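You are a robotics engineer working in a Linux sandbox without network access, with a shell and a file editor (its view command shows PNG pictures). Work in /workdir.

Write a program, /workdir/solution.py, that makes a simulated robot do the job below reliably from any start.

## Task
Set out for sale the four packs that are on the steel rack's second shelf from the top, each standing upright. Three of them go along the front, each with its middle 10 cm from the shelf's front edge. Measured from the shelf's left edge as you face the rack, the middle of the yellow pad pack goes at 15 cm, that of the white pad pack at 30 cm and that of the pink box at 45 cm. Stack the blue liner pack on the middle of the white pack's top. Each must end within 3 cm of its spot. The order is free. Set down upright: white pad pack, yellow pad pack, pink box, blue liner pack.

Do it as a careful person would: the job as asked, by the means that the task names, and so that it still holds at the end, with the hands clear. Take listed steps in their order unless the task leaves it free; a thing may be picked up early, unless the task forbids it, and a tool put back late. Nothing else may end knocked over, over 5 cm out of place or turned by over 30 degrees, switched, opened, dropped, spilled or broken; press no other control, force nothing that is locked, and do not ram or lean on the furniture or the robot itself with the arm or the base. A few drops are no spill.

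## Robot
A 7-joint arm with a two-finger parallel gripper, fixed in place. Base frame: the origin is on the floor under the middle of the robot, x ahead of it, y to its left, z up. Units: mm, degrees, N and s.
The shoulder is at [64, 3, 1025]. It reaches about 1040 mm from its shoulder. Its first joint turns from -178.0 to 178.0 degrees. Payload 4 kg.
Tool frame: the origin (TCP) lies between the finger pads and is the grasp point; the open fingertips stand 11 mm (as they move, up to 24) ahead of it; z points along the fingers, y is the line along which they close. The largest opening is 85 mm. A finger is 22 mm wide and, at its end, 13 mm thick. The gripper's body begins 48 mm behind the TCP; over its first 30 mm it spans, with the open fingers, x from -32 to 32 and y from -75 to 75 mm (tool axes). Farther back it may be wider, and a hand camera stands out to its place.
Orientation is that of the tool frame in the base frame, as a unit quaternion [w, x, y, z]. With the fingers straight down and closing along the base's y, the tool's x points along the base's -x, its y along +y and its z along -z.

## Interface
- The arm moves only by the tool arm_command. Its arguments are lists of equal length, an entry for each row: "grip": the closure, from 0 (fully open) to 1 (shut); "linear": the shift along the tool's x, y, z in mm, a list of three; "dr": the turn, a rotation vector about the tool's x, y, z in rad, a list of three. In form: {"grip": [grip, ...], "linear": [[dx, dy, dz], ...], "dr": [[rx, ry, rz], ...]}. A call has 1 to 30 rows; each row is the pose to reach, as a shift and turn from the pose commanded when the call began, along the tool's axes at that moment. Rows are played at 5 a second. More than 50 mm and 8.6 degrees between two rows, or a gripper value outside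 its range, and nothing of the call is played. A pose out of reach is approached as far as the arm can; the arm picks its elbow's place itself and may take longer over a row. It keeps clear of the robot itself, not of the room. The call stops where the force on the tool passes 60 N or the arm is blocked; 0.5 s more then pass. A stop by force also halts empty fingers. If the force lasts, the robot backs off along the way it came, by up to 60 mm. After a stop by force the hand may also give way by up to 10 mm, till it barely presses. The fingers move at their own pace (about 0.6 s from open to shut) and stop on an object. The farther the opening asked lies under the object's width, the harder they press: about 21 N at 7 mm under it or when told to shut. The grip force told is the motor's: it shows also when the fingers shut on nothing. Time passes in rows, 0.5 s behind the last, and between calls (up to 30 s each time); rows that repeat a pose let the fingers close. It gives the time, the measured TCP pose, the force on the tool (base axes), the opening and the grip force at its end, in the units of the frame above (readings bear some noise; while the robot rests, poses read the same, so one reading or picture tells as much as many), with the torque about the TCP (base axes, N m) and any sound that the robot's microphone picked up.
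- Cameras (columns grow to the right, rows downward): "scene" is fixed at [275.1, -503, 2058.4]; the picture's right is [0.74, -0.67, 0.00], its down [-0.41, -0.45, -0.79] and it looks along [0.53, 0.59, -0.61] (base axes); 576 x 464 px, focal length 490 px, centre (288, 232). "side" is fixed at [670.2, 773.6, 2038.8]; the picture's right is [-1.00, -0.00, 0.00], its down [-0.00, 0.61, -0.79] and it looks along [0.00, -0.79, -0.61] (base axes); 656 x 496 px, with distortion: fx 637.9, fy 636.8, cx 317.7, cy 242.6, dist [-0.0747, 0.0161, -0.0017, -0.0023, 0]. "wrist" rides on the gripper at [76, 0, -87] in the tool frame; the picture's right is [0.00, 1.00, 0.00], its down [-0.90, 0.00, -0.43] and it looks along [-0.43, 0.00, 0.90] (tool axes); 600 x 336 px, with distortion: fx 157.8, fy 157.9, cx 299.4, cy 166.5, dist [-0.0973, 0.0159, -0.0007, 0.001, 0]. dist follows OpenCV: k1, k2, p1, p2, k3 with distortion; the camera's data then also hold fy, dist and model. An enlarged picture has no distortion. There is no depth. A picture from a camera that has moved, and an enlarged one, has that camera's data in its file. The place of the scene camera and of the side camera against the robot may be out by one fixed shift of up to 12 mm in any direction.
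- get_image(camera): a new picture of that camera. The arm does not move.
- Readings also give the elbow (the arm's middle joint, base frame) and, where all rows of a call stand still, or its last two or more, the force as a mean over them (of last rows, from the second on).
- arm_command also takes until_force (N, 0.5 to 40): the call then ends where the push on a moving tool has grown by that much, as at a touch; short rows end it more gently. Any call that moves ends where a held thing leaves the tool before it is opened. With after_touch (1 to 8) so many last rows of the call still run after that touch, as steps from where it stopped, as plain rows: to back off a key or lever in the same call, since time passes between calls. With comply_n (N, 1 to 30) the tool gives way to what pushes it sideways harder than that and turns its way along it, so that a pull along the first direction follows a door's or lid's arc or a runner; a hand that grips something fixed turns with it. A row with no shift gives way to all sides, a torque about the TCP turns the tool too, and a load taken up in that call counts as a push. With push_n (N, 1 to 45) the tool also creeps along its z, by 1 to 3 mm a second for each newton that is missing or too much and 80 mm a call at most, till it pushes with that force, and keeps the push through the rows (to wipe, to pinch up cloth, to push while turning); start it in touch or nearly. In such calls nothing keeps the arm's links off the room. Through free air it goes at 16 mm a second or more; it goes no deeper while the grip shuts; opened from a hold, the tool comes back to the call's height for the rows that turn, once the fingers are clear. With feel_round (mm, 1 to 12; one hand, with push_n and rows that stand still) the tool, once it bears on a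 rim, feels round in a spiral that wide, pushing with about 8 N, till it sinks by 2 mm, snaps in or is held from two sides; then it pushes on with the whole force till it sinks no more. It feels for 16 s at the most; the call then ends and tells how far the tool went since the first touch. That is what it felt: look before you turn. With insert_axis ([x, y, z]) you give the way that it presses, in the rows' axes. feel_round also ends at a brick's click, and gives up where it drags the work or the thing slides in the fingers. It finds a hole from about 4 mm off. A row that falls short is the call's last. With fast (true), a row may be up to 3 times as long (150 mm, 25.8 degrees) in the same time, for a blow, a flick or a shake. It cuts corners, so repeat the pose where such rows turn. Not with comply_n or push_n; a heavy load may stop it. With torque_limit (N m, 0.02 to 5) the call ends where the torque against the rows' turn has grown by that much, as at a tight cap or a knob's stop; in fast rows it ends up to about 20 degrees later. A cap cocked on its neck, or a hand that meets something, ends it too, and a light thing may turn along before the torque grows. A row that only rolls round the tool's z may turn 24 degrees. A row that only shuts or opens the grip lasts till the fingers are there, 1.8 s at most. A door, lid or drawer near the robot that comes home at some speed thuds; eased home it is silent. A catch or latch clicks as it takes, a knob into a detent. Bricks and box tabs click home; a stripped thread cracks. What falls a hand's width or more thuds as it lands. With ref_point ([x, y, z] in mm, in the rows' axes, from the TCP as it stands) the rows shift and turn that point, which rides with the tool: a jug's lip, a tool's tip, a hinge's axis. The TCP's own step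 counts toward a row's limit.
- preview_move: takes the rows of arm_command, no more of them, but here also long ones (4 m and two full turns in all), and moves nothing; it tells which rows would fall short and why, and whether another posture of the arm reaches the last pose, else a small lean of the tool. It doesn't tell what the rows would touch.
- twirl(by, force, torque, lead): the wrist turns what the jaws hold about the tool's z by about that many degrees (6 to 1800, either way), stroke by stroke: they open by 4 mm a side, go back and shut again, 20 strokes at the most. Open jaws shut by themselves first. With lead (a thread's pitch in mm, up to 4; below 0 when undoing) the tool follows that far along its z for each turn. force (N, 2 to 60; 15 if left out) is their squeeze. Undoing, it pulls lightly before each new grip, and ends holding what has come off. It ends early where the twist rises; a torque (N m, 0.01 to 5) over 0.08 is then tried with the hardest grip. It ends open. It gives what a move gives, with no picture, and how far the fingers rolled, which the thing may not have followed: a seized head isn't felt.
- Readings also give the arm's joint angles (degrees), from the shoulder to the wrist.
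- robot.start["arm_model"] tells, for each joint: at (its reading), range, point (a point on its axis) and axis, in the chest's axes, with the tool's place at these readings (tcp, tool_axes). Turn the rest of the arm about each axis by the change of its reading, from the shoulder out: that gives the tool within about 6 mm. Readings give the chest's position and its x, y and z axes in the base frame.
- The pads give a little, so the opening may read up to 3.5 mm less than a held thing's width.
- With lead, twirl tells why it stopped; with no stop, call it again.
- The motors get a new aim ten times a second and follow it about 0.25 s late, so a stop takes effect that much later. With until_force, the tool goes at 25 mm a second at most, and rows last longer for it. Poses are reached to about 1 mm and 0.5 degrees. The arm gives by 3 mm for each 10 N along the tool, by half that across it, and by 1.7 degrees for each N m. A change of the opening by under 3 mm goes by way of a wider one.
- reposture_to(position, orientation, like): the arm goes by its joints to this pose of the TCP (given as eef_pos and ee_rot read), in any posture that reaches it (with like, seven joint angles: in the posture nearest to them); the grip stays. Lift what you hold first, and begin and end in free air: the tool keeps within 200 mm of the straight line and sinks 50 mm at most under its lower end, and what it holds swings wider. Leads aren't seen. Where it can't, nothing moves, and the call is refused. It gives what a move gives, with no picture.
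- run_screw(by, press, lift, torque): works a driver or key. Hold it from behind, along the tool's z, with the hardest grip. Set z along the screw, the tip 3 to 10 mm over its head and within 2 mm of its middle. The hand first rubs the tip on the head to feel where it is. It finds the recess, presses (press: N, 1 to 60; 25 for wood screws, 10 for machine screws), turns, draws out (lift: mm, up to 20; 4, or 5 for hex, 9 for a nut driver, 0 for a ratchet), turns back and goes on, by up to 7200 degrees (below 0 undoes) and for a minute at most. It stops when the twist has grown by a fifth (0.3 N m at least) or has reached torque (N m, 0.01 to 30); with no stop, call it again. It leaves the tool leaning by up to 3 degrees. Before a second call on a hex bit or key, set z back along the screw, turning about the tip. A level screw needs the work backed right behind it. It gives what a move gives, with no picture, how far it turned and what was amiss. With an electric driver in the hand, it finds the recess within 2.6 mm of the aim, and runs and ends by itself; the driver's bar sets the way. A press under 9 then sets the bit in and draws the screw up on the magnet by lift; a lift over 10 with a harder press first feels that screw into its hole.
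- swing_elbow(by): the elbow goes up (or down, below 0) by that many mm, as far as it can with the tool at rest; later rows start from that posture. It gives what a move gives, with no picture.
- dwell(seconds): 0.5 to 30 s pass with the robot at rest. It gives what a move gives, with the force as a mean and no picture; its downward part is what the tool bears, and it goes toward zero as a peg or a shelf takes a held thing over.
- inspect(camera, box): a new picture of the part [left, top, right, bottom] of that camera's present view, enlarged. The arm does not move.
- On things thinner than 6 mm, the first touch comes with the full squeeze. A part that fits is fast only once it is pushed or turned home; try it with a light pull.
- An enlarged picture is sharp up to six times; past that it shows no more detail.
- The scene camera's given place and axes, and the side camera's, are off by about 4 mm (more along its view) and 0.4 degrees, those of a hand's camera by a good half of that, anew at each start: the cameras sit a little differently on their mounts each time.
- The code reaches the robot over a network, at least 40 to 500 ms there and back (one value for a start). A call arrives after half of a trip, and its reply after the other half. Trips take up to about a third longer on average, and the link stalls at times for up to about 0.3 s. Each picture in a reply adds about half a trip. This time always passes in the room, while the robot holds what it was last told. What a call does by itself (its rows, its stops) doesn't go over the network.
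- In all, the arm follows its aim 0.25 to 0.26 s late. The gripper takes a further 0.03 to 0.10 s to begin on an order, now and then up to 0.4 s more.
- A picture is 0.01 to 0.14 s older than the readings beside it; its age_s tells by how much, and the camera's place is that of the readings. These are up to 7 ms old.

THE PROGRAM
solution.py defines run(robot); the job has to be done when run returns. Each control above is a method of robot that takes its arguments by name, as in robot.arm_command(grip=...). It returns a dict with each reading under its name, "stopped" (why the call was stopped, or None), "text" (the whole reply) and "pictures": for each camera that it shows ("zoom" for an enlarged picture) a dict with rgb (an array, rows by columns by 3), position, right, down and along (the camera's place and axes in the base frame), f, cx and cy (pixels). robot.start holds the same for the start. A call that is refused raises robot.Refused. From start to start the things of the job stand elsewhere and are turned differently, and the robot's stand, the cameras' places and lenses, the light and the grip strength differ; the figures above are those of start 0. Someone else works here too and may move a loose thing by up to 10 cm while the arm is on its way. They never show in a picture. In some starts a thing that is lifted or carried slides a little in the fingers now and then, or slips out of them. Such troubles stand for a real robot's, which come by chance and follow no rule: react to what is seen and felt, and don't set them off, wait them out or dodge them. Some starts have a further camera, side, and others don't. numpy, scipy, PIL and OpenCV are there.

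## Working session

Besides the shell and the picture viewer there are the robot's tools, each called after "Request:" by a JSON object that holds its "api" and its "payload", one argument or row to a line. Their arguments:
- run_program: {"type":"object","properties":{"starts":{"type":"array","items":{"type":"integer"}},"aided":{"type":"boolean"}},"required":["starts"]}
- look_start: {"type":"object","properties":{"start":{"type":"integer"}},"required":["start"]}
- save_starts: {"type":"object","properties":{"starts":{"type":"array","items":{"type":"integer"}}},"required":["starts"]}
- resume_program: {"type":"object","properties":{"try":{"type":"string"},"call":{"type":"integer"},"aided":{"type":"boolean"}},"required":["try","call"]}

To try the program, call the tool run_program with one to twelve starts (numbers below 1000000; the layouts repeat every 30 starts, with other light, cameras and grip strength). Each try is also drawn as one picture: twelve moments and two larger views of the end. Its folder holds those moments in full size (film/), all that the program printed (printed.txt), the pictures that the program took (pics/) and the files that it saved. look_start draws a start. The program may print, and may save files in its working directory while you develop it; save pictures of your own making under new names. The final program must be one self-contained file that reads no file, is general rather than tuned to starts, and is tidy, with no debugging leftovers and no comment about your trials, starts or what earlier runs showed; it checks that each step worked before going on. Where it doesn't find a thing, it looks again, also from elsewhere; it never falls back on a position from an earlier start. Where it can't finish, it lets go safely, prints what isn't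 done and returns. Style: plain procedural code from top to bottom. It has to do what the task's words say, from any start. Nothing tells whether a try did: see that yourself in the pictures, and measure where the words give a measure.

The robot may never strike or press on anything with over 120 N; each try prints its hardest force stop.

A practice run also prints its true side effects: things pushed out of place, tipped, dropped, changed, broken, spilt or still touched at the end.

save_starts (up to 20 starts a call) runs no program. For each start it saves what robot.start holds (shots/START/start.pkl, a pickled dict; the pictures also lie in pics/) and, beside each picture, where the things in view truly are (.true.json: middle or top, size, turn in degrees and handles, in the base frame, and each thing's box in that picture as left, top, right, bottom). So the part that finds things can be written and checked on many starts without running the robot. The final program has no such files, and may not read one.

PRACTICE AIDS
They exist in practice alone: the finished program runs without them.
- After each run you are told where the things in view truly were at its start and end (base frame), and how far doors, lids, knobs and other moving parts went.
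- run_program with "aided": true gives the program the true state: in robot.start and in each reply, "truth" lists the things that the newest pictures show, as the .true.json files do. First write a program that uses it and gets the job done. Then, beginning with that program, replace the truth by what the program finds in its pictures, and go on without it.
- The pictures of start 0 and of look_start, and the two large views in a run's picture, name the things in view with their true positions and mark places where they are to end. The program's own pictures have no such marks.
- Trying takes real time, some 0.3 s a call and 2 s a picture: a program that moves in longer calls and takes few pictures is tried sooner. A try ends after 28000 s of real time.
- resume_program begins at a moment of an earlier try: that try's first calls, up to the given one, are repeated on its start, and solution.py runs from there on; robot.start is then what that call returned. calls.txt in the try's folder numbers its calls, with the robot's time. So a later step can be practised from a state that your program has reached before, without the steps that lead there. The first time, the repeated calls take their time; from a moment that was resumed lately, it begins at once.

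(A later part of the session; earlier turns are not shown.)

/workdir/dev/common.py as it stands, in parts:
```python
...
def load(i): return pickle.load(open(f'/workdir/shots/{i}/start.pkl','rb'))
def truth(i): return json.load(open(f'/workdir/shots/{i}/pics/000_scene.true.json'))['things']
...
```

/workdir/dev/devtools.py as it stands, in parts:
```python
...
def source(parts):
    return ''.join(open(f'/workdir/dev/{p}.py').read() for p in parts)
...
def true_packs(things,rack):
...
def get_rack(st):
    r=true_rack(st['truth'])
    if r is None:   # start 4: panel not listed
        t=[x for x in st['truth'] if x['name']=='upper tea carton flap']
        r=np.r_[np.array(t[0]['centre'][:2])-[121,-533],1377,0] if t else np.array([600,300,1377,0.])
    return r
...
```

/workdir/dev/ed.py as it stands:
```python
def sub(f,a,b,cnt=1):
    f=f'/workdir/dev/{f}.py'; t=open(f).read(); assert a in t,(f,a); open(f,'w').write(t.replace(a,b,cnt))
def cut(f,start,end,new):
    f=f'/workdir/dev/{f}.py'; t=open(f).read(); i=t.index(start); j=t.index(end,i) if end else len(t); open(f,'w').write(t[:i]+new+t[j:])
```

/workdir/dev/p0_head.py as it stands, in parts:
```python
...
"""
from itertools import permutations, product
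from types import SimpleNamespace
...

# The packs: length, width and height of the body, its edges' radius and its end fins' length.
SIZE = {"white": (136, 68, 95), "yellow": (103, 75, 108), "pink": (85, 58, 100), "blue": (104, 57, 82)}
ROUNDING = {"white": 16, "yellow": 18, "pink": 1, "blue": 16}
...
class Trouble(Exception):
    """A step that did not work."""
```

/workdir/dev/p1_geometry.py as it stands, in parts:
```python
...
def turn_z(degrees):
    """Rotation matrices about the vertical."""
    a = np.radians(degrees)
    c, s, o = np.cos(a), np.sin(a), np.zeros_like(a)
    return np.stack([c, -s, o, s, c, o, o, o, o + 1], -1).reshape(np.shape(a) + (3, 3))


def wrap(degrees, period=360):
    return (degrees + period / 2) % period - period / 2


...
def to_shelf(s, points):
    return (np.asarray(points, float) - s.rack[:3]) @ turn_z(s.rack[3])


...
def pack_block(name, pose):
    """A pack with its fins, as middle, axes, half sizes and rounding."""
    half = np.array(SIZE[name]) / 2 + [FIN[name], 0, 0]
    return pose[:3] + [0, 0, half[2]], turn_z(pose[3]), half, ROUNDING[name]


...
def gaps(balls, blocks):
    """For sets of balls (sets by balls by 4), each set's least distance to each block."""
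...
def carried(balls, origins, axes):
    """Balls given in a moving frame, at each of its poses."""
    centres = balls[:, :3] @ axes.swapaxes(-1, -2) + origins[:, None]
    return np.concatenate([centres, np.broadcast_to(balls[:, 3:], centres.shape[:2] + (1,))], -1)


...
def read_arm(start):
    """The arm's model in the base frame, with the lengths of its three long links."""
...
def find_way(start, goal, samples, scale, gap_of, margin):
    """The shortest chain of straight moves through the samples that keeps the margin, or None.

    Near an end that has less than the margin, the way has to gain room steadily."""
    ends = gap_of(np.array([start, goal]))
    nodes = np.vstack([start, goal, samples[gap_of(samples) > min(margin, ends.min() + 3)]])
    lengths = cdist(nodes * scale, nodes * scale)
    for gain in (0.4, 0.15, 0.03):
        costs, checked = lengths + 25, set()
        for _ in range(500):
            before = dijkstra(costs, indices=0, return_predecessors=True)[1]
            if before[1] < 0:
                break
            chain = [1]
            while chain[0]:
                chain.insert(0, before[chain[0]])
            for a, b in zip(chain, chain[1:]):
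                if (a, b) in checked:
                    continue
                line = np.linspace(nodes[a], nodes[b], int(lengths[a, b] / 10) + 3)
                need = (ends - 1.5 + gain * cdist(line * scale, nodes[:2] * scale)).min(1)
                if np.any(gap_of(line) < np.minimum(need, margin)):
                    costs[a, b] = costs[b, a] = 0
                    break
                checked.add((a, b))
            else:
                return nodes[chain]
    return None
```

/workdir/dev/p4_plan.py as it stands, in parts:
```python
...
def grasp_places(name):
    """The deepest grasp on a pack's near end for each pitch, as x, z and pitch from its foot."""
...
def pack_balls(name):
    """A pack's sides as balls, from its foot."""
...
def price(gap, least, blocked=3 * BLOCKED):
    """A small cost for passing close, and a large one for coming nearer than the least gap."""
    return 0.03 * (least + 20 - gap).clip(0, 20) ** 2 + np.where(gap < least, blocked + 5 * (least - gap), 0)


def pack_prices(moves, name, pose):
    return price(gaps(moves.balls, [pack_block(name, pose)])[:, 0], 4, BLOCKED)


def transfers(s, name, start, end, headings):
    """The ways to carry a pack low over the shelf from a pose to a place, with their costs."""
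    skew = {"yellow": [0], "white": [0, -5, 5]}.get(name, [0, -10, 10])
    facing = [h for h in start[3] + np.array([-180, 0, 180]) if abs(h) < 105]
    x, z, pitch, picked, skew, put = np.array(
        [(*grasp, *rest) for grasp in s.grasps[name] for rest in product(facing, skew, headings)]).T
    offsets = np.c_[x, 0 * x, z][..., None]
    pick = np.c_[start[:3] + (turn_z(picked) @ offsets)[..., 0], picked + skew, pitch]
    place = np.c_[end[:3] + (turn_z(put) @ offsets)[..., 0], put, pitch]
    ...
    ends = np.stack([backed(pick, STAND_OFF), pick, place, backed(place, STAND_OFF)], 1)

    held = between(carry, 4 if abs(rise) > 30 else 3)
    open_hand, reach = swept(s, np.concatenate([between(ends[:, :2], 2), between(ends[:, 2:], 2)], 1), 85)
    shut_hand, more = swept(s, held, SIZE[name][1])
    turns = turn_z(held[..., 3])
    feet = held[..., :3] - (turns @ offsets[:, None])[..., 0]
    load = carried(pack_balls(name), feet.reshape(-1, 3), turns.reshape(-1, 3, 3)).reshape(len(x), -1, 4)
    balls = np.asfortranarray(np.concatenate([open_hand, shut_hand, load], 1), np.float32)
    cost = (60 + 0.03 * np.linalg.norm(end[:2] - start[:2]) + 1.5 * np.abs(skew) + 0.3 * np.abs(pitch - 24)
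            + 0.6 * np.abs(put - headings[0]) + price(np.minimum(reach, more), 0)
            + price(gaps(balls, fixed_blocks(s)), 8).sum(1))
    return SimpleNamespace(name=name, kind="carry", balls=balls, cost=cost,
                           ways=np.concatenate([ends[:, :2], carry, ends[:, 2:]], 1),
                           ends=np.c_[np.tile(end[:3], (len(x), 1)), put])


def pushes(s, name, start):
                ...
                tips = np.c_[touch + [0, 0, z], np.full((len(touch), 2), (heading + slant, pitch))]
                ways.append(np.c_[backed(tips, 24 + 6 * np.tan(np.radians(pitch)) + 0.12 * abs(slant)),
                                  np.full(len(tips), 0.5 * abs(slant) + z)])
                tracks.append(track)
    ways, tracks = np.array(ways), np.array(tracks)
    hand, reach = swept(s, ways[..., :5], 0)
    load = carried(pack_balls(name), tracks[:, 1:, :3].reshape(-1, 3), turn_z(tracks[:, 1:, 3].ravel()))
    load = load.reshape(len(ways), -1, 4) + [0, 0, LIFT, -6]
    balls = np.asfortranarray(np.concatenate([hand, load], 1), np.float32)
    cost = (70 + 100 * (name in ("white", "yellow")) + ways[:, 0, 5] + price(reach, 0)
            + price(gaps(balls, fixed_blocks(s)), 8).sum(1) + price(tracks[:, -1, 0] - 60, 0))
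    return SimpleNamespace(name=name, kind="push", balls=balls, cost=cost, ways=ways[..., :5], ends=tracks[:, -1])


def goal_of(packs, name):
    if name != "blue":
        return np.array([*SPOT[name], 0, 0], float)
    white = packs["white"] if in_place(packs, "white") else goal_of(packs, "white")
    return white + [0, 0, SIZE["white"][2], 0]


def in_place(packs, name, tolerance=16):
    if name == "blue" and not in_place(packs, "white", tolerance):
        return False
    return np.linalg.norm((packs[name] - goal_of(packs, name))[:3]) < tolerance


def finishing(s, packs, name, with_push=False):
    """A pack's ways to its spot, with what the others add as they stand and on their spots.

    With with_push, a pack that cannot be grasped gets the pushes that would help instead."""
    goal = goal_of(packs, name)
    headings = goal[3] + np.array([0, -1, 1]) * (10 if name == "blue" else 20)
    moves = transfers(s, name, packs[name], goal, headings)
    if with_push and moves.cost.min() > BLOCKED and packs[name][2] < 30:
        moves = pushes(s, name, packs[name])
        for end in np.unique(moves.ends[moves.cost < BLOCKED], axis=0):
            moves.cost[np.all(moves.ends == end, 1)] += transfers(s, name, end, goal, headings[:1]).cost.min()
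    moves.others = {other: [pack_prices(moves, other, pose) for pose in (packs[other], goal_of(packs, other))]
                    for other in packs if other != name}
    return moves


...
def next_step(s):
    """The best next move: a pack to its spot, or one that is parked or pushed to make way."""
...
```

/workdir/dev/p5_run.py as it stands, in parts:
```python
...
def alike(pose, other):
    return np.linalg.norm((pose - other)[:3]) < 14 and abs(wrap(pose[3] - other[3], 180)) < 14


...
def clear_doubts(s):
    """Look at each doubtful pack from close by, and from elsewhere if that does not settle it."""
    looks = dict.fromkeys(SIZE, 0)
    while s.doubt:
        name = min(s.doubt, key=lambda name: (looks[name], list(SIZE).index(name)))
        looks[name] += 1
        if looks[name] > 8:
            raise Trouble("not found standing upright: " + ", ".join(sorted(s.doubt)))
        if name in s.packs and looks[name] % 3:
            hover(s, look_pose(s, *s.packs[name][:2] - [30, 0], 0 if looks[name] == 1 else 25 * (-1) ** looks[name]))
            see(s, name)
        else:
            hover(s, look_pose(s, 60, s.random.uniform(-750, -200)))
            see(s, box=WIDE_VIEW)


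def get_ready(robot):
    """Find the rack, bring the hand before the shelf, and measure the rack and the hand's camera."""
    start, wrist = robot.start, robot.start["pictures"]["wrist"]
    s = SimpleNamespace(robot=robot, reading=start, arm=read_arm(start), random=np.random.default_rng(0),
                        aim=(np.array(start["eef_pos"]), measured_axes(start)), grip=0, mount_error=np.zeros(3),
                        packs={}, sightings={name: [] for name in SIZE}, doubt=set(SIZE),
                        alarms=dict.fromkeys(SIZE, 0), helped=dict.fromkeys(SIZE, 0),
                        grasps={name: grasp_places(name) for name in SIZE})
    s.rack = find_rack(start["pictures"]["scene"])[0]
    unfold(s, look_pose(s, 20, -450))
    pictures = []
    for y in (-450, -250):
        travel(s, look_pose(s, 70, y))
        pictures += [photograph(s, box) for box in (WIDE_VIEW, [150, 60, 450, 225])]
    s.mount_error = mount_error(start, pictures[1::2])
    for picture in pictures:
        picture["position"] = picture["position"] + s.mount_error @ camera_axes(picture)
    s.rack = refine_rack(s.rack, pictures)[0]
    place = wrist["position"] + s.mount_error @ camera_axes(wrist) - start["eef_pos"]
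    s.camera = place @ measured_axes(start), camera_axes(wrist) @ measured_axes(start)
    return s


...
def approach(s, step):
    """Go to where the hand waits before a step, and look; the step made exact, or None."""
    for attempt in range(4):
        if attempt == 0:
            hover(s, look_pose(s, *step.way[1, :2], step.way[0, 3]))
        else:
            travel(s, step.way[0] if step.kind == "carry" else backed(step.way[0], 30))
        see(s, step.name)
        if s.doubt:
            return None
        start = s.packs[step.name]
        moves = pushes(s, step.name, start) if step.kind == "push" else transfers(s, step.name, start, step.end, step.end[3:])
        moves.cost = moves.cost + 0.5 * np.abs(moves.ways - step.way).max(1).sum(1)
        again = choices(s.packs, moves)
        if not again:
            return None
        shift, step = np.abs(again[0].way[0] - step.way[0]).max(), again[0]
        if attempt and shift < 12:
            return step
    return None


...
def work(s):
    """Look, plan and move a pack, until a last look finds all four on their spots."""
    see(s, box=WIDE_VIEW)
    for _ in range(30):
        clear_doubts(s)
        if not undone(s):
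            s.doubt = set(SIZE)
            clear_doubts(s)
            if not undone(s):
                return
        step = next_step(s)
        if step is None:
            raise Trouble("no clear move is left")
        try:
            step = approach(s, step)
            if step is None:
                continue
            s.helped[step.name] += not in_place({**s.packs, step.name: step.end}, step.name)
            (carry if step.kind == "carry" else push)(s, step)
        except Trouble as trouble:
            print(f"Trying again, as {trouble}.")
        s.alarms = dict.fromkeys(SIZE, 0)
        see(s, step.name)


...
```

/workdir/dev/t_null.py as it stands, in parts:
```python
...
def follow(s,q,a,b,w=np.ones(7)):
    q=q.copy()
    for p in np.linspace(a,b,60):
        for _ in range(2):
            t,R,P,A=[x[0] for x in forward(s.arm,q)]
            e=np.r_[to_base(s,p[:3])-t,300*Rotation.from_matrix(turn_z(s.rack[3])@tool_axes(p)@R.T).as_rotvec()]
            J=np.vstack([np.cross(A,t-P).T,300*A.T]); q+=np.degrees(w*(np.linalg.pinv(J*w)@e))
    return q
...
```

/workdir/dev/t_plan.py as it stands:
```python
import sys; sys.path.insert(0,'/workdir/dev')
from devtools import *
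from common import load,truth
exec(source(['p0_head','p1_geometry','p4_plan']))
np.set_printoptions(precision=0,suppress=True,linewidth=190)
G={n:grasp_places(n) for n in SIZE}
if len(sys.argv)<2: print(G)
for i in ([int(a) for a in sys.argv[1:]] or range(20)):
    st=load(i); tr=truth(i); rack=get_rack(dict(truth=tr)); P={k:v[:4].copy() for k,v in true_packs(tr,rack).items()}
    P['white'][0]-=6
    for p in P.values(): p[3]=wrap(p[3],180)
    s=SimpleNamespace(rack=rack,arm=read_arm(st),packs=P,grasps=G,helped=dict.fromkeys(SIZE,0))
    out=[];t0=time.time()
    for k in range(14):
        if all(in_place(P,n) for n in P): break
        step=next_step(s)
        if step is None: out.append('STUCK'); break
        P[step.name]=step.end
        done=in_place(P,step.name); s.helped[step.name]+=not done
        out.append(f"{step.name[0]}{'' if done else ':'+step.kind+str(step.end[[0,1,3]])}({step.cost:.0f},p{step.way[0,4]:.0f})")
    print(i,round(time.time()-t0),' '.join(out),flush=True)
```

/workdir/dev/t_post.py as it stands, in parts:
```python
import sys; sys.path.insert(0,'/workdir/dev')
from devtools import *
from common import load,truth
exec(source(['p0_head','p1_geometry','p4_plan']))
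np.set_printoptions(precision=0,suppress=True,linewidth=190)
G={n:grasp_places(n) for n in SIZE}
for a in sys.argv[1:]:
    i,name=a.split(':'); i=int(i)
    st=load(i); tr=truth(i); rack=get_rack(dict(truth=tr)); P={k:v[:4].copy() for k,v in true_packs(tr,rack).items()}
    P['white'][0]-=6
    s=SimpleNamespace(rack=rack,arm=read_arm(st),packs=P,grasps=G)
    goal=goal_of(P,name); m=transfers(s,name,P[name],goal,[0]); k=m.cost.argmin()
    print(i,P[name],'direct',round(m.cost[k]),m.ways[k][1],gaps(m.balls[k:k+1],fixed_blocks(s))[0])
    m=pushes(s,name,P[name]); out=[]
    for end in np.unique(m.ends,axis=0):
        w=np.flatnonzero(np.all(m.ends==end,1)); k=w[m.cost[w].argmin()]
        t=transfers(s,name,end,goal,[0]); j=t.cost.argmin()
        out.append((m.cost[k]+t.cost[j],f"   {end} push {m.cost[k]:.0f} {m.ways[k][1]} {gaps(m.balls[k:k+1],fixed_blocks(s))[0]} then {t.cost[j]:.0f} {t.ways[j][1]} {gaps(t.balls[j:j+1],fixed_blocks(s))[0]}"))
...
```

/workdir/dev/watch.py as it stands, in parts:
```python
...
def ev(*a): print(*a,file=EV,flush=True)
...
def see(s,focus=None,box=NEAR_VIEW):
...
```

```bash
cd /workdir; cp dev/p4_plan.py /tmp/p4_greedy.py; python - <<'E'
import sys; sys.path.insert(0,'dev')
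from ed import *
cut('p4_plan','def pack_prices(','def transfers(','''def pack_prices(moves, name, pose):
    """What a pack at a pose adds to the cost of each of the moves."""
    key = name, pose.tobytes()
    if key not in moves.prices:
        moves.prices[key] = price(gaps(moves.balls, [pack_block(name, pose)])[:, 0], 4, BLOCKED)
    return moves.prices[key]


''')
sub('p4_plan','kind="carry", balls=balls, cost=cost,','kind="carry", balls=balls, cost=cost, prices={},')
sub('p4_plan','kind="push", balls=balls, cost=cost, ways=ways[..., :5], ends=tracks[:, -1])','kind="push", balls=balls, cost=cost, prices={},\n                           ways=ways[..., :5], ends=tracks[:, -1])')
cut('p4_plan','def finishing(',None,'''def cached(s, make, name, *arrays):
    key = make, name, np.concatenate(arrays).tobytes()
    if key not in s.moves:
        s.moves[key] = make(s, name, *arrays)
    return s.moves[key]


def to_spot(s, name, start, goal):
    return transfers(s, name, start, goal, goal[3] + np.array([0, -1, 1]) * (10 if name == "blue" else 20))


def helpful_pushes(s, name, start, goal):
    """The pushes on a pack, each with the cost of the carry that would follow."""
    moves = cached(s, pushes, name, start)
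    later = [cached(s, to_spot, name, end, goal).cost.min() if cost < BLOCKED else BLOCKED
             for end, cost in zip(moves.ends, moves.cost)]
    return SimpleNamespace(balls=moves.balls, prices=moves.prices, cost=moves.cost + later + BLOCKED)


def outlook(s, packs):
    """The cost of taking the packs to their spots in the best order, with what is in their way."""
    goals, costs = {name: goal_of(packs, name) for name in packs}, {}
    left = [name for name in packs if not in_place(packs, name)]
    for name in left:
        moves = cached(s, to_spot, name, packs[name], goals[name])
        if moves.cost.min() > BLOCKED and packs[name] is s.packs[name] and packs[name][2] == 0:
            moves = cached(s, helpful_pushes, name, packs[name], goals[name])
        others = [other for other in packs if other != name]
        for placed in chain(*(combinations(others, count) for count in range(4))):
            if set(placed) <= set(left):
                costs[name, frozenset(placed)] = (moves.cost + sum(
                    pack_prices(moves, other, (goals if other in placed else packs)[other]) for other in others)).min()
    return min(sum(costs[name, frozenset(order[:k])] for k, name in enumerate(order))
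               for order in permutations(left) if "white" not in left or order.index("white") < order.index("blue"))


def choices(packs, moves):
    """The cheapest clear move for each distinct outcome."""
    cost = moves.cost + sum(pack_prices(moves, *item) for item in packs.items() if item[0] != moves.name)
    best = {}
    for k in np.argsort(cost)[:np.sum(cost < BLOCKED)]:
        best.setdefault(tuple(moves.ends[k]), SimpleNamespace(
            name=moves.name, kind=moves.kind, cost=cost[k], way=moves.ways[k], end=moves.ends[k],
            before=packs, after={**packs, moves.name: moves.ends[k]}))
    return list(best.values())


def next_steps(s, packs):
    """Moves worth trying: a pack to its spot and, if one is hindered, parking or pushing a pack."""
    hindered = outlook(s, packs) > BLOCKED + 50 * sum(not in_place(packs, name) for name in packs)
    steps = []
    for name, pose in packs.items():
        if name == "white" and packs["blue"][2] > 0:
            continue
        if not in_place(packs, name) and (name != "blue" or in_place(packs, "white")):
            steps += choices(packs, cached(s, to_spot, name, pose, goal_of(packs, name)))[:1]
        if not hindered:
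            continue
        if pose[2] == 0 and tuple(pose[:2]) not in PARKS and not in_place(packs, name):
            steps += choices(packs, cached(s, pushes, name, pose))
        ends = [np.array([*park, 0.0, 0]) for park in PARKS if np.linalg.norm(pose[:3] - [*park, 0]) > 30]
        ends.sort(key=lambda end: outlook(s, {**packs, name: end}))
        parked = (choices(packs, cached(s, transfers, name, pose, end, np.array([0, -25, 25]))) for end in ends[:16])
        steps += chain(*islice(filter(None, parked), 3))
    return steps


def make_plan(s):
    """Search best first for moves that set all the packs out; failing that, for those that get nearest."""
    s.moves, seen = {}, set()
    nearest = SimpleNamespace(steps=[], packs=dict(s.packs), spent=0, left=outlook(s, s.packs))
    queue = [nearest]
    while queue and nearest.left > 0 and len(seen) < 40:
        queue.sort(key=lambda node: -node.spent - 1.5 * node.left)
        node = queue.pop()
        key = np.round(np.array(list(node.packs.values())) / 12).astype(int).tobytes()
        if key in seen:
            continue
        seen.add(key)
        nearest = min(nearest, node, key=lambda node: node.left)
        for step in next_steps(s, node.packs):
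            queue.append(SimpleNamespace(steps=node.steps + [step], packs=step.after,
                                         spent=node.spent + step.cost, left=outlook(s, step.after)))
    s.moves = {}
    return nearest.steps
''')
sub('p0_head','from itertools import permutations, product','from itertools import chain, combinations, islice, permutations, product')
sub('p0_head','\n# The packs: length','PARKS = list(product((90, 190, 290), range(-120, -850, -60)))  # where a pack may wait\n\n# The packs: length')
sub('p1_geometry','''            chain = [1]
            while chain[0]:
                chain.insert(0, before[chain[0]])
            for a, b in zip(chain, chain[1:]):''','''            route = [1]
            while route[0]:
                route.insert(0, before[route[0]])
            for a, b in zip(route, route[1:]):''')
sub('p1_geometry','return nodes[chain]','return nodes[route]')
open('dev/t_plan.py','w').write('''import sys,resource; sys.path.insert(0,'/workdir/dev')
from devtools import *
from common import load,truth
exec(source(['p0_head','p1_geometry','p4_plan']))
np.set_printoptions(precision=0,suppress=True,linewidth=190)
G={n:grasp_places(n) for n in SIZE}
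_ns=next_steps; N=[0]
def next_steps(s,p): N[0]+=1; return _ns(s,p)
def layout(i):
    st=load(i%20); tr=truth(i%20); rack=get_rack(dict(truth=tr)); P={k:v[:4].copy() for k,v in true_packs(tr,rack).items()}
    P['white'][0]-=6
    for p in P.values(): p[3]=wrap(p[3],180); p[2]=0
    r=np.random.default_rng(i)
    while i>=20:
        P={'white':[r.uniform(100,170),r.uniform(-230,-50),0,0],'yellow':[r.uniform(73,135),r.uniform(-465,-428),0,0],'pink':[r.uniform(74,146),r.uniform(-645,-549),0,r.uniform(-90,90)],'blue':[r.uniform(223,278),r.uniform(-573,-501),0,r.uniform(-90,90)]}
        P={k:np.array(v,float) for k,v in P.items()}
        if i>=100:
            n=r.choice(list(P)); a=r.uniform(0,7); P[n]+=[*r.uniform(40,100)*np.array([np.cos(a),np.sin(a)]),0,r.uniform(-20,20)]
            if P[n][0]<70 or P[n][1]>-50: continue
        if min(gaps(carried(pack_balls(a),P[a][None,:3],turn_z(P[a][3])[None]),[pack_block(b,P[b])])[0,0] for a,b in permutations(P,2))>20: break
    return SimpleNamespace(rack=rack,arm=read_arm(st),packs=P,grasps=G)
if __name__=='__main__':
  for i in [int(a) for a in sys.argv[1:]]:
    s=layout(i); t0=time.time(); N[0]=0; plan=make_plan(s)
    ok=plan and all(in_place(plan[-1].after,n) for n in SIZE)
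    out=[f"{x.name[0]}{'' if in_place(x.after,x.name) else ':'+x.kind[0]+str(x.end[[0,1,3]].round().astype(int).tolist()).replace(' ','')}({x.cost:.0f})" for x in plan]
    print(i,f'{time.time()-t0:.0f}s n={N[0]} {resource.getrusage(0).ru_maxrss//1000}MB','' if ok else 'FAIL '+str(to_shelf(s,s.arm.shoulder))+str({k[0]:v for k,v in s.packs.items()}).replace('array',''),' '.join(out),flush=True)
''')
E
(timeout 550 python dev/t_plan.py 6 15 16 17 0 1 2 3 4 14 > /tmp/a.txt 2>&1 & timeout 550 python dev/t_plan.py 19 12 18 13 7 5 8 9 10 11 > /tmp/b.txt 2>&1; wait); cat /tmp/a.txt /tmp/b.txt
```

```text
6 27s n=10 536MB  w:c[290,-300,0](74) y(74) w(73) p:c[90,-660,0](67) b:p[273,-543,9](135) b(101) p(71)
15 9s n=6 536MB  w:c[290,-300,0](70) y(77) w(72) b(77) p(70)
16 15s n=7 536MB  w:c[290,-300,0](71) p:p[190,-651,120](114) y(74) w(71) b(75) p(89)
17 9s n=6 536MB  w:c[290,-300,0](74) y(74) w(73) b(102) p(72)
0 9s n=7 536MB  p:c[90,-600,0](89) w:c[290,-300,0](75) y(74) w(73) b(81) p(69)
1 53s n=40 672MB FAIL [-540. -400. -352.]{'w': ([143., -75.,   0.,   0.]), 'y': ([  90., -442.,    0.,    0.]), 'p': ([  92., -592.,    0.,   -7.]), 'b': ([ 250., -512.,    0.,   -4.])} y:c[90,-180,0](74) p:c[90,-660,0](67) b:c[90,-420,25](90)
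2 20s n=7 672MB  w:c[290,-300,0](71) p:p[116,-648,111](126) y(76) w(92) b(102) p(88)
3 12s n=7 672MB  w:c[290,-300,0](73) p:c[90,-600,0](68) y(74) w(73) b(82) p(69)
4 11s n=7 672MB  w:c[290,-300,0](76) p:c[90,-660,0](77) y(73) w(73) b(85) p(73)
14 24s n=12 672MB  y:c[290,-180,0](76) w:p[204,-55,19](228) w:c[90,-180,25](104) w(70) y(88) b(85) p(89)
19 74s n=40 931MB FAIL [-540. -400. -352.]{'w': ([109., -70.,   0.,   0.]), 'y': ([  74., -451.,    0.,    0.]), 'p': ([ 114., -612.,    0.,  -13.]), 'b': ([ 223., -507.,    0.,  -10.])} y:c[90,-180,0](83) b:c[90,-420,25](88)
12 46s n=40 931MB FAIL [-540. -400. -352.]{'w': ([ 112., -226.,    0.,    0.]), 'y': ([ 111., -442.,    0.,    0.]), 'p': ([ 106., -565.,    0.,  -88.]), 'b': ([ 253., -546.,    0.,  -68.])} w:c[290,-300,0](73) p:p[126,-557,-50](106) y(74) w(73) p(70)
18 20s n=7 931MB  w:c[290,-300,0](71) y(74) b:p[303,-500,143](124) w(71) b(79) p(81)
13 16s n=7 931MB  w:c[290,-300,0](74) y(73) p:c[90,-720,0](93) w(71) b(76) p(73)
7 17s n=8 931MB  w:c[290,-300,0](83) p:p[115,-651,-3](121) p:c[90,-720,0](67) y(79) w(71) b(76) p(73)
5 17s n=7 931MB  w:c[290,-300,0](71) y(84) b:p[281,-529,134](124) w(72) b(77) p(71)
8 7s n=7 931MB  w:c[290,-300,0](79) p:c[90,-840,0](71) y(73) w(71) b(84) p(77)
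9 7s n=7 931MB  w:c[290,-300,0](72) y(74) p:c[90,-660,0](68) w(71) b(75) p(71)
10 6s n=6 931MB  w:c[290,-300,0](73) y(73) w(71) b(85) p(71)
11 8s n=7 931MB  w:c[290,-300,0](93) y(74) p:c[90,-660,0](68) w(73) b(80) p(71)
```

```bash
cd /workdir; python dev/t_post.py 1:white 19:white 12:blue | cut -c1-230
```

```text
1 [143. -75.   0.   0.] direct 1310 [106. -75.  57.   5.  15.] [ 16. 250.   5.  34. 298.  74.  37.]
   [178. -80.   0.  19.] push 207 [ 50. -78.  42.   7.  30.] [ 21. 251.  22.  34. 267. 118.  83.] then 72 [142. -92.  57.  19.  22.] [ 16. 231.  42.  28. 261.  82.  38.]
   [165. -79.   0.  12.] push 210 [ 50. -77.  42.   4.  30.] [ 21. 261.  17.  41. 281. 125.  92.] then 72 [127. -87.  57.  12.  22.] [ 16. 231.  26.  35. 275.  82.  38.]
   [192. -78.   0.  28.] push 206 [ 50. -80.  42.  12.  30.] [ 21. 239.  28.  25. 253. 113.  75.] then 76 [160. -95.  57.  28.  15.] [ 16. 247.  59.  19. 247.  74.  37.]
   [155. -78.   0.   7.] push 213 [ 49. -82.  43.  16.  30.] [ 22. 260.  37.  45. 291. 111.  69.] then 79 [117. -82.  57.   7.  22.] [ 16. 231.  14.  39. 285.  82.  38.]
19 [109. -70.   0.   0.] direct 1350 [ 71. -70.  57.   5.  22.] [ 16. 237.  -4.  29. 332.  82.  38.]
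   [144. -75.   0.  19.] push 206 [ 16. -73.  42.   7.  30.] [ 21. 263.  34.  29. 301.  88.  57.] then 73 [108. -87.  57.  19.  22.] [ 16. 231.  26.  23. 295.  82.  38.]
   [131. -74.   0.  12.] push 206 [ 16. -72.  42.   4.  30.] [ 21. 266.  29.  36. 315.  94.  65.] then 78 [ 93. -82.  57.  12.  22.] [ 16. 233.  14.  30. 309.  82.  38.]
   [158. -73.   0.  28.] push 207 [ 17. -69.  41.  -3.  30.] [ 20. 261.  17.  20. 287. 116.  90.] then 78 [125. -91.  57.  28.  22.] [ 16. 231.  39.  14. 281.  82.  38.]
   [121. -73.   0.   7.] push 206 [ 16. -71.  42.   1.  30.] [ 21. 267.  26.  40. 325. 100.  73.] then 91 [ 83. -77.  57.  12.  22.] [ 16. 234.   9.  26. 319.  82.  38.]
12 [ 253. -546.    0.  -68.] direct 1837 [ 246. -529.   49.  -58.   22.] [ 16. 150. 173. 177. 212. 127.  70.]
   [ 272. -592.    0.  -33.] push 136 [ 211. -481.   51.  -38.   16.] [ 16. 258. 214. 226. 193. 266. 214.] then 85 [ 260. -584.   61.  -33.    8.] [ 13. 162. 223. 227. 187.  83.  38.]
   [ 270. -533.    0.  -37.] push 143 [ 210. -589.   51.    7.   16.] [ 16. 259. 520. 488. 195. 313. 264.] then 95 [ 259. -524.   61.  -27.    8.] [ 13. 162. 223. 227. 186.  83.  38.]
   [ 263. -540.    0.  -51.] push 132 [ 210. -586.   51.    0.   16.] [ 16. 263. 523. 490. 207. 289. 236.] then 1356 [ 255. -529.   61.  -41.    8.] [ 13. 162. 223. 227. 196.  83.  38.]
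   [ 263. -579.    0.  -44.] push 1394 [ 213. -479.   51.  -43.   16.] [ 16. 257. 191. 202. 204. 292. 250.] then 98 [ 253. -570.   61.  -34.    8.] [ 13. 162. 223. 227. 194.  83.  38.]
```

```bash
cd /workdir; cat > dev/t_dbg.py <<'E'
import sys; sys.path.insert(0,'/workdir/dev')
import t_plan as T
from t_plan import *
i=int(sys.argv[1]); s=layout(i); ns=T.next_steps
def spy(s,p):
    out=ns(s,p); 
    if N[0]<=int(sys.argv[2]):
        print('EXP',{k[0]:v[[0,1,3]] for k,v in p.items()}.__repr__().replace('array',''),round(outlook(s,p)))
        print('    ',[(x.name[0]+x.kind[0],*x.end[[0,1,3]].round().astype(int).tolist(),round(x.cost),round(outlook(s,x.after))) for x in sorted(out,key=lambda x:x.cost+1.5*outlook(s,x.after))[:6]], [(n[0],sum(x.name==n and x.kind=='push' for x in out)) for n in SIZE])
    else: sys.exit()
    return out
T.next_steps=spy
make_plan(s)
E
python dev/t_dbg.py 1 3; python dev/t_dbg.py 12 9
```

```text
EXP {'w': ([143., -75.,   0.]), 'y': ([  90., -442.,    0.]), 'p': ([  92., -592.,   -7.]), 'b': ([ 250., -512.,   -4.])} 2004
     [('yc', 90, -180, 0, 74, 1349), ('wp', 178, -80, 19, 207, 1397), ('wp', 165, -79, 12, 210, 1397), ('wp', 192, -78, 28, 206, 1401), ('wp', 155, -78, 7, 213, 1404), ('wp', 178, -75, 0, 206, 1423)] [('w', 14), ('y', 18), ('p', 15), ('b', 0)]
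EXP {'w': ([143., -75.,   0.]), 'y': ([  90., -180.,    0.]), 'p': ([  92., -592.,   -7.]), 'b': ([ 250., -512.,   -4.])} 1349
     [('pc', 90, -660, 0, 67, 919), ('pc', 90, -720, 0, 69, 920), ('pc', 190, -660, 0, 71, 921), ('pc', 90, -660, -25, 82, 919), ('pc', 90, -720, -25, 84, 920), ('pc', 190, -660, -25, 86, 921)] [('w', 7), ('y', 0), ('p', 19), ('b', 13)]
EXP {'w': ([143., -75.,   0.]), 'y': ([  90., -180.,    0.]), 'p': ([  90., -660.,    0.]), 'b': ([ 250., -512.,   -4.])} 919
     [('bc', 190, -480, 0, 71, 915), ('bc', 90, -480, 0, 74, 914), ('pc', 90, -720, 0, 67, 920), ('bc', 90, -420, 0, 75, 917), ('pc', 190, -660, 0, 70, 921), ('pc', 90, -780, 0, 71, 924)] [('w', 7), ('y', 0), ('p', 0), ('b', 14)]
EXP {'w': ([ 112., -226.,    0.]), 'y': ([ 111., -442.,    0.]), 'p': ([ 106., -565.,  -88.]), 'b': ([ 253., -546.,  -68.])} 2025
     [('wc', 290, -300, 0, 73, 1361), ('wc', 290, -240, 25, 96, 1365), ('wc', 290, -360, -25, 103, 1373), ('pp', 126, -557, -50, 106, 1520), ('pp', 134, -547, -27, 113, 1521), ('pp', 118, -562, -67, 99, 1536)] [('w', 17), ('y', 12), ('p', 6), ('b', 0)]
EXP {'w': ([ 290., -300.,    0.]), 'y': ([ 111., -442.,    0.]), 'p': ([ 106., -565.,  -88.]), 'b': ([ 253., -546.,  -68.])} 1361
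     [('pp', 126, -557, -50, 106, 856), ('pp', 134, -547, -27, 113, 857), ('pp', 118, -562, -67, 99, 868), ('pp', 138, -532, -1, 121, 863), ('yc', 100, -150, 0, 75, 1286), ('yc', 90, -180, 0, 74, 1352)] [('w', 0), ('y', 14), ('p', 6), ('b', 0)]
EXP {'w': ([ 290., -300.,    0.]), 'y': ([ 111., -442.,    0.]), 'p': ([ 126., -557.,  -50.]), 'b': ([ 253., -546.,  -68.])} 856
     [('yc', 100, -150, 0, 74, 782), ('yc', 90, -180, 0, 73, 848), ('yc', 90, -240, 0, 71, 850), ('yc', 90, -120, 0, 75, 848), ('yc', 90, -180, 25, 88, 848), ('yc', 90, -240, 25, 86, 850)] [('w', 0), ('y', 17), ('p', 4), ('b', 0)]
EXP {'w': ([ 290., -300.,    0.]), 'y': ([ 100., -150.,    0.]), 'p': ([ 126., -557.,  -50.]), 'b': ([ 253., -546.,  -68.])} 782
     [('wc', 100, -300, 0, 73, 709), ('wc', 90, -300, 0, 74, 709), ('pc', 100, -450, 0, 70, 712), ('wc', 90, -300, 25, 89, 711), ('wc', 90, -300, -25, 95, 709), ('wc', 190, -300, 0, 71, 776)] [('w', 0), ('y', 0), ('p', 17), ('b', 2)]
EXP {'w': ([ 100., -300.,    0.]), 'y': ([ 100., -150.,    0.]), 'p': ([ 126., -557.,  -50.]), 'b': ([ 253., -546.,  -68.])} 709
     [('pc', 100, -450, 0, 70, 638), ('pc', 90, -480, 0, 70, 704), ('pc', 90, -540, 0, 68, 706), ('pc', 90, -600, 0, 69, 708), ('pc', 90, -480, -25, 85, 704), ('pc', 90, -480, 25, 85, 704)] [('w', 0), ('y', 0), ('p', 17), ('b', 0)]
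EXP {'w': ([ 100., -300.,    0.]), 'y': ([ 100., -150.,    0.]), 'p': ([ 100., -450.,    0.]), 'b': ([ 253., -546.,  -68.])} 638
     [('yc', 90, -120, 0, 66, 704), ('pc', 90, -480, 0, 66, 704), ('wc', 190, -300, 0, 68, 706), ('pc', 90, -540, 0, 68, 706), ('pc', 90, -600, 0, 69, 708), ('yc', 190, -120, 0, 70, 709)] [('w', 0), ('y', 0), ('p', 0), ('b', 2)]
EXP {'w': ([ 290., -300.,    0.]), 'y': ([ 100., -150.,    0.]), 'p': ([ 100., -450.,    0.]), 'b': ([ 253., -546.,  -68.])} 712
     [('wc', 100, -300, 0, 73, 638), ('wc', 90, -300, 0, 74, 638), ('wc', 90, -300, 25, 90, 638), ('wc', 90, -300, -25, 95, 638), ('wc', 190, -300, 0, 71, 706), ('wc', 90, -360, 0, 85, 716)] [('w', 0), ('y', 0), ('p', 0), ('b', 2)]
EXP {'w': ([  90., -300.,   25.]), 'y': ([ 100., -150.,    0.]), 'p': ([ 100., -450.,    0.]), 'b': ([ 253., -546.,  -68.])} 638
     [('yc', 90, -120, 0, 66, 704), ('yc', 90, -180, 0, 66, 704), ('wc', 190, -300, 0, 69, 706), ('pc', 90, -480, 0, 68, 707), ('pc', 90, -540, 0, 70, 708), ('yc', 190, -120, 0, 70, 709)] [('w', 0), ('y', 0), ('p', 0), ('b', 2)]
EXP {'w': ([  90., -300.,  -25.]), 'y': ([ 100., -150.,    0.]), 'p': ([ 100., -450.,    0.]), 'b': ([ 253., -546.,  -68.])} 638
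     [('pc', 90, -420, 0, 66, 704), ('pc', 90, -480, 0, 66, 704), ('pc', 90, -540, 0, 68, 706), ('yc', 90, -120, 0, 68, 706), ('wc', 190, -300, 0, 73, 706), ('pc', 90, -420, 25, 81, 704)] [('w', 0), ('y', 0), ('p', 0), ('b', 2)]
```

```bash
cd /workdir; python - <<'E'
import sys; sys.path.insert(0,'dev')
from ed import *
sub('p4_plan','balls = np.asfortranarray(np.concatenate([open_hand, shut_hand, load], 1), np.float32)','balls = np.concatenate([open_hand, shut_hand, load], 1).round().astype(np.int16, "F")')
sub('p4_plan','balls = np.asfortranarray(np.concatenate([hand, load], 1), np.float32)','balls = np.concatenate([hand, load], 1).round().astype(np.int16, "F")')
cut('p4_plan','def helpful_pushes(','def choices(','''def costs_among(packs, moves):
    return moves.cost + sum(pack_prices(moves, *item) for item in packs.items() if item[0] != moves.name)


def routes(s, packs, name):
    """A pack's carries to its spot, each with the cost of the push that it needs first."""
    goal = goal_of(packs, name)
    direct = cached(s, to_spot, name, packs[name], goal)
    found = [(0, direct)]
    if direct.cost.min() > BLOCKED and packs[name] is s.packs[name] and packs[name][2] == 0:
        moves = cached(s, pushes, name, packs[name])
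        costs = costs_among(packs, moves)
        for end in np.unique(moves.ends[moves.cost < BLOCKED], axis=0):
            later = cached(s, to_spot, name, end, goal)
            if later.cost.min() < BLOCKED:
                found.append((costs[np.all(moves.ends == end, 1)].min() + 150, later))
    return sorted(found, key=lambda route: route[0] + route[1].cost.min())[:3]


def outlook(s, packs):
    """The cost of taking the packs to their spots in the best order, with what is in their way."""
    goals = {name: goal_of(packs, name) for name in packs if not in_place(packs, name)}
    ways = {name: routes(s, packs, name) for name in goals}

    @cache
    def cost(name, placed):
        scene = {**packs, **{other: goals[other] for other in placed}}
        return min(first + costs_among(scene, moves).min() for first, moves in ways[name])

    return min(sum(cost(name, frozenset(order[:k])) for k, name in enumerate(order))
               for order in permutations(goals) if "white" not in goals or order.index("white") < order.index("blue"))


''')
sub('p4_plan','''    cost = moves.cost + sum(pack_prices(moves, *item) for item in packs.items() if item[0] != moves.name)
    best = {}
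''','''    cost, best = costs_among(packs, moves), {}
''')
cut('p4_plan','def next_steps(',None,'''def next_steps(s, packs):
    """Moves worth trying: a pack to its spot, and the parking and pushing that help a hindered one."""
    now, steps = outlook(s, packs), []
    for name, pose in packs.items():
        if name == "white" and packs["blue"][2] > 0:
            continue
        if not in_place(packs, name) and (name != "blue" or in_place(packs, "white")):
            steps += choices(packs, cached(s, to_spot, name, pose, goal_of(packs, name)))[:1]
        if now < BLOCKED:
            continue
        ends = [np.array([*park, 0.0, 0]) for park in PARKS if np.linalg.norm(pose[:3] - [*park, 0]) > 30]
        ends = sorted(((outlook(s, {**packs, name: end}), end) for end in ends), key=lambda park: park[0])
        parked = (choices(packs, cached(s, transfers, name, pose, end, np.array([0, -25, 25])))
                  for left, end in ends if left < now - 100)
        pushable = pose[2] == 0 and tuple(pose[:2]) not in PARKS and not in_place(packs, name)
        for helpers in (chain(*islice(filter(None, parked), 4)),
                        choices(packs, cached(s, pushes, name, pose)) if pushable else []):
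            rated = [(outlook(s, step.after), step) for step in helpers]
            rated.sort(key=lambda pair: pair[0] + pair[1].cost)
            steps += [step for left, step in rated if left < now - 30][:2]
    return steps


def make_plan(s):
    """Search best first for moves that set all the packs out; failing that, for those that get nearest."""
    s.moves, seen = {}, set()
    nearest = SimpleNamespace(steps=[], packs=dict(s.packs), spent=0, left=outlook(s, s.packs))
    queue = [nearest]
    while queue and nearest.left > 0 and len(seen) < 60:
        queue.sort(key=lambda node: -node.spent - 1.2 * node.left)
        node = queue.pop()
        key = np.round(np.array(list(node.packs.values())) / 12).astype(int).tobytes()
        if key in seen:
            continue
        seen.add(key)
        nearest = min(nearest, node, key=lambda node: node.left)
        for step in next_steps(s, node.packs):
            queue.append(SimpleNamespace(steps=node.steps + [step], packs=step.after,
                                         spent=node.spent + step.cost, left=outlook(s, step.after)))
    s.moves = {}
    return nearest.steps
''')
sub('p0_head','from itertools import chain, combinations,','from functools import cache\nfrom itertools import chain,')
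E
(timeout 550 python dev/t_plan.py 1 6 15 16 17 0 2 3 4 14 > /tmp/a.txt 2>&1 & timeout 550 python dev/t_plan.py 19 12 18 13 7 5 8 9 10 11 > /tmp/b.txt 2>&1; wait); cat /tmp/a.txt /tmp/b.txt
```

```text
1 14s n=8 236MB  p:c[90,-660,0](67) w:p[178,-80,19](207) w:c[290,-300,0](75) y(74) w(73) b(79) p(71)
6 22s n=8 257MB  w:c[290,-300,0](74) y(74) p:c[90,-720,0](69) b:p[273,-543,9](135) w(73) b(83) p(73)
15 8s n=6 257MB  w:c[290,-300,0](70) y(77) w(72) b(77) p(70)
16 12s n=7 257MB  w:c[290,-300,0](71) p:p[190,-651,120](114) y(74) w(71) b(75) p(89)
17 7s n=6 257MB  w:c[290,-300,0](74) y(74) w(73) b(101) p(72)
0 8s n=7 257MB  p:c[90,-600,0](89) w:c[290,-300,0](75) y(74) w(73) b(81) p(69)
2 15s n=8 257MB  w:c[290,-300,0](71) p:p[116,-648,111](126) y(76) b:c[90,-480,0](75) w(71) b(77) p(88)
3 8s n=7 257MB  w:c[290,-300,0](73) p:c[90,-600,0](68) y(74) w(73) b(82) p(69)
4 7s n=7 257MB  w:c[290,-300,0](76) p:c[90,-660,0](77) y(73) w(73) b(85) p(73)
14 11s n=7 257MB  w:p[204,-55,19](228) w:c[290,-300,0](92) y(77) w(72) b(85) p(89)
19 13s n=7 224MB  w:p[144,-75,19](206) w:c[290,-300,0](77) y(74) w(73) b(80) p(70)
12 25s n=9 294MB  w:c[290,-300,0](73) p:p[134,-547,-27](113) y(77) p:c[90,-660,0](69) b:p[272,-592,-33](137) w(73) b(87) p(71)
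18 16s n=8 294MB  y:c[290,-360,0](73) b:p[303,-500,143](124) w:c[90,-480,0](75) y(75) w(70) b(79) p(81)
13 11s n=7 294MB  w:c[290,-300,0](74) y(73) p:c[90,-720,0](92) w(71) b(76) p(73)
7 12s n=8 294MB  w:c[290,-300,0](83) p:p[115,-651,-3](121) p:c[90,-720,0](67) y(79) w(71) b(75) p(73)
5 15s n=8 294MB  w:c[290,-300,0](71) p:c[90,-720,0](67) b:p[281,-529,134](106) y(84) w(72) b(77) p(73)
8 7s n=7 294MB  w:c[290,-300,0](79) p:c[90,-840,0](71) y(73) w(71) b(84) p(77)
9 10s n=7 294MB  w:c[290,-300,0](72) y(74) p:c[90,-660,0](68) w(71) b(75) p(71)
10 7s n=6 294MB  w:c[290,-300,0](73) y(73) w(71) b(85) p(71)
11 7s n=7 294MB  w:c[290,-300,0](93) y(74) p:c[90,-660,0](68) w(73) b(80) p(71)
```

```bash
cd /workdir; python - <<'E'
import sys; sys.path.insert(0,'dev')
from ed import *
sub('p5_run','''    see(s, box=WIDE_VIEW)
    for _ in range(30):''','''    see(s, box=WIDE_VIEW)
    plan = []
    for _ in range(30):''')
sub('p5_run','''        step = next_step(s)
        if step is None:
            raise Trouble("no clear move is left")
        try:
            step = approach(s, step)
            if step is None:
                continue
            s.helped[step.name] += not in_place({**s.packs, step.name: step.end}, step.name)
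''','''        if not plan or not all(alike(s.packs[name], pose) for name, pose in plan[0].before.items()):
            plan = make_plan(s)
        if not plan:
            raise Trouble("no clear move is left")
        name = plan[0].name
        try:
            step = approach(s, plan.pop(0))
            if step is None:
                plan = []
                continue
''')
sub('p5_run','        see(s, step.name)\n\n\ndef run','        see(s, name)\n\n\ndef run')
sub('p5_run',', helped=dict.fromkeys(SIZE, 0),',',')
open('dev/watch.py','a').write('''_plan=make_plan
def make_plan(s):
    p=_plan(s)
    ev('PLAN',' '.join(f"{x.name[0]}{'' if in_place(x.after,x.name) else ':'+x.kind[0]+str(x.end[[0,1,3]])}({x.cost:.0f})" for x in p)); return p
''')
E
(nohup python dev/t_plan.py $(seq 20 59) > /tmp/syn.txt 2>&1 &)
```

```text
(no output)
```

Request:
{"api": "run_program", "payload": {
  "starts": [6,19,12],
  "aided": true
}}

```text
start 6: the program ran to its end; ended at 1041 s after 428 calls; force stops 0; side effects: blue liners tipped; picture: runs/011_start6/film.png
truly, at the start (base frame, mm): white pad pack middle [733.0, 244.0, 1424.0], turned 0.0 degrees; third shelf's left panel top [858.0, 45.0, 1377.0], turned -90.0 degrees; yellow pad pack middle [708.0, -36.0, 1431.0], turned 0.0 degrees; pink tampon box middle [684.0, -178.0, 1427.0], turned -28.0 degrees; blue liner pack middle [840.0, -109.0, 1418.0], turned -101.0 degrees; upper tea carton flap middle [721.0, -133.0, 929.0], turned to 41.9 degrees (shut 0.0, open 140.0)
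truly, at the end (base frame, mm): white pad pack middle [893.0, 104.0, 1424.0]; third shelf's left panel top [858.0, 45.0, 1377.0], turned -90.0 degrees; yellow pad pack middle [705.0, 253.0, 1430.0]; pink tampon box middle [695.0, -319.0, 1427.0]; blue liner pack middle [901.0, -138.0, 1406.0]
truly, parts that move: upper tea carton flap turns from 0 (shut) to 140 (open) degrees: 41.9 at the start, 41.9 to 41.9 on the way, 41.9 at the end
carry w [ 290. -300.    0.]; carry y [ 100. -150.    0.]; carry p [  90. -720.    0.]; push b [ 271. -544.    9.]; Not on its spot: white, pink, blue

start 19: the program ran to its end; ended at 269 s after 118 calls; force stops 0; side effects: none; picture: runs/011_start19/film.png
truly, at the start (base frame, mm): white pad pack middle [715.0, 330.0, 1424.0], turned 0.0 degrees; third shelf's left panel top [858.0, 45.0, 1377.0], turned -90.0 degrees; yellow pad pack middle [674.0, -51.0, 1431.0], turned 0.0 degrees; pink tampon box middle [714.0, -212.0, 1427.0], turned -13.0 degrees; blue liner pack middle [823.0, -107.0, 1418.0], turned 170.0 degrees; upper tea carton flap middle [721.0, -133.0, 929.0], turned to 41.9 degrees (shut 0.0, open 140.0)
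truly, at the end (base frame, mm): white pad pack middle [704.0, 103.0, 1424.0]; third shelf's left panel top [858.0, 45.0, 1377.0], turned -90.0 degrees; yellow pad pack middle [703.0, 253.0, 1430.0]; pink tampon box middle [705.0, -49.0, 1427.0]; blue liner pack middle [707.0, 103.0, 1509.0]
truly, parts that move: upper tea carton flap turns from 0 (shut) to 140 (open) degrees: 41.9 at the start, 41.9 to 41.9 on the way, 41.9 at the end
Trying again, as the arm found no way to the front of the shelf.
push w [147. -69.  27.]; carry w [ 290. -300.    0.]; carry y [ 100. -150.    0.]; carry w [ 100. -300.    0.]; carry b [ 100. -300.    0.]; carry p [ 100. -450.    0.]; All four packs are set out.

start 12: the program ran to its end; ended at 305 s after 140 calls; force stops 0; side effects: none; picture: runs/011_start12/film.png
truly, at the start (base frame, mm): white pad pack middle [718.0, 174.0, 1424.0], turned 0.0 degrees; third shelf's left panel top [858.0, 45.0, 1377.0], turned -90.0 degrees; yellow pad pack middle [711.0, -42.0, 1431.0], turned 0.0 degrees; pink tampon box middle [706.0, -165.0, 1427.0], turned -88.0 degrees; blue liner pack middle [853.0, -146.0, 1418.0], turned -68.0 degrees; upper tea carton flap middle [721.0, -133.0, 929.0], turned to 41.9 degrees (shut 0.0, open 140.0)
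truly, at the end (base frame, mm): white pad pack middle [707.0, 100.0, 1424.0]; third shelf's left panel top [858.0, 45.0, 1377.0], turned -90.0 degrees; yellow pad pack middle [704.0, 248.0, 1430.0]; pink tampon box middle [701.0, -51.0, 1427.0]; blue liner pack middle [706.0, 99.0, 1510.0]
truly, parts that move: upper tea carton flap turns from 0 (shut) to 140 (open) degrees: 41.9 at the start, 41.9 to 41.9 on the way, 41.9 at the end
carry w [ 290. -300.    0.]; carry y [ 100. -150.    0.]; push p [ 108. -611.  -50.]; carry p [  90. -660.    0.]; push b [ 272. -587.  -31.]; carry w [ 100. -300.    0.]; carry b [ 100. -300.    0.]; carry p [ 100. -450.    0.]; All four packs are set out.
```

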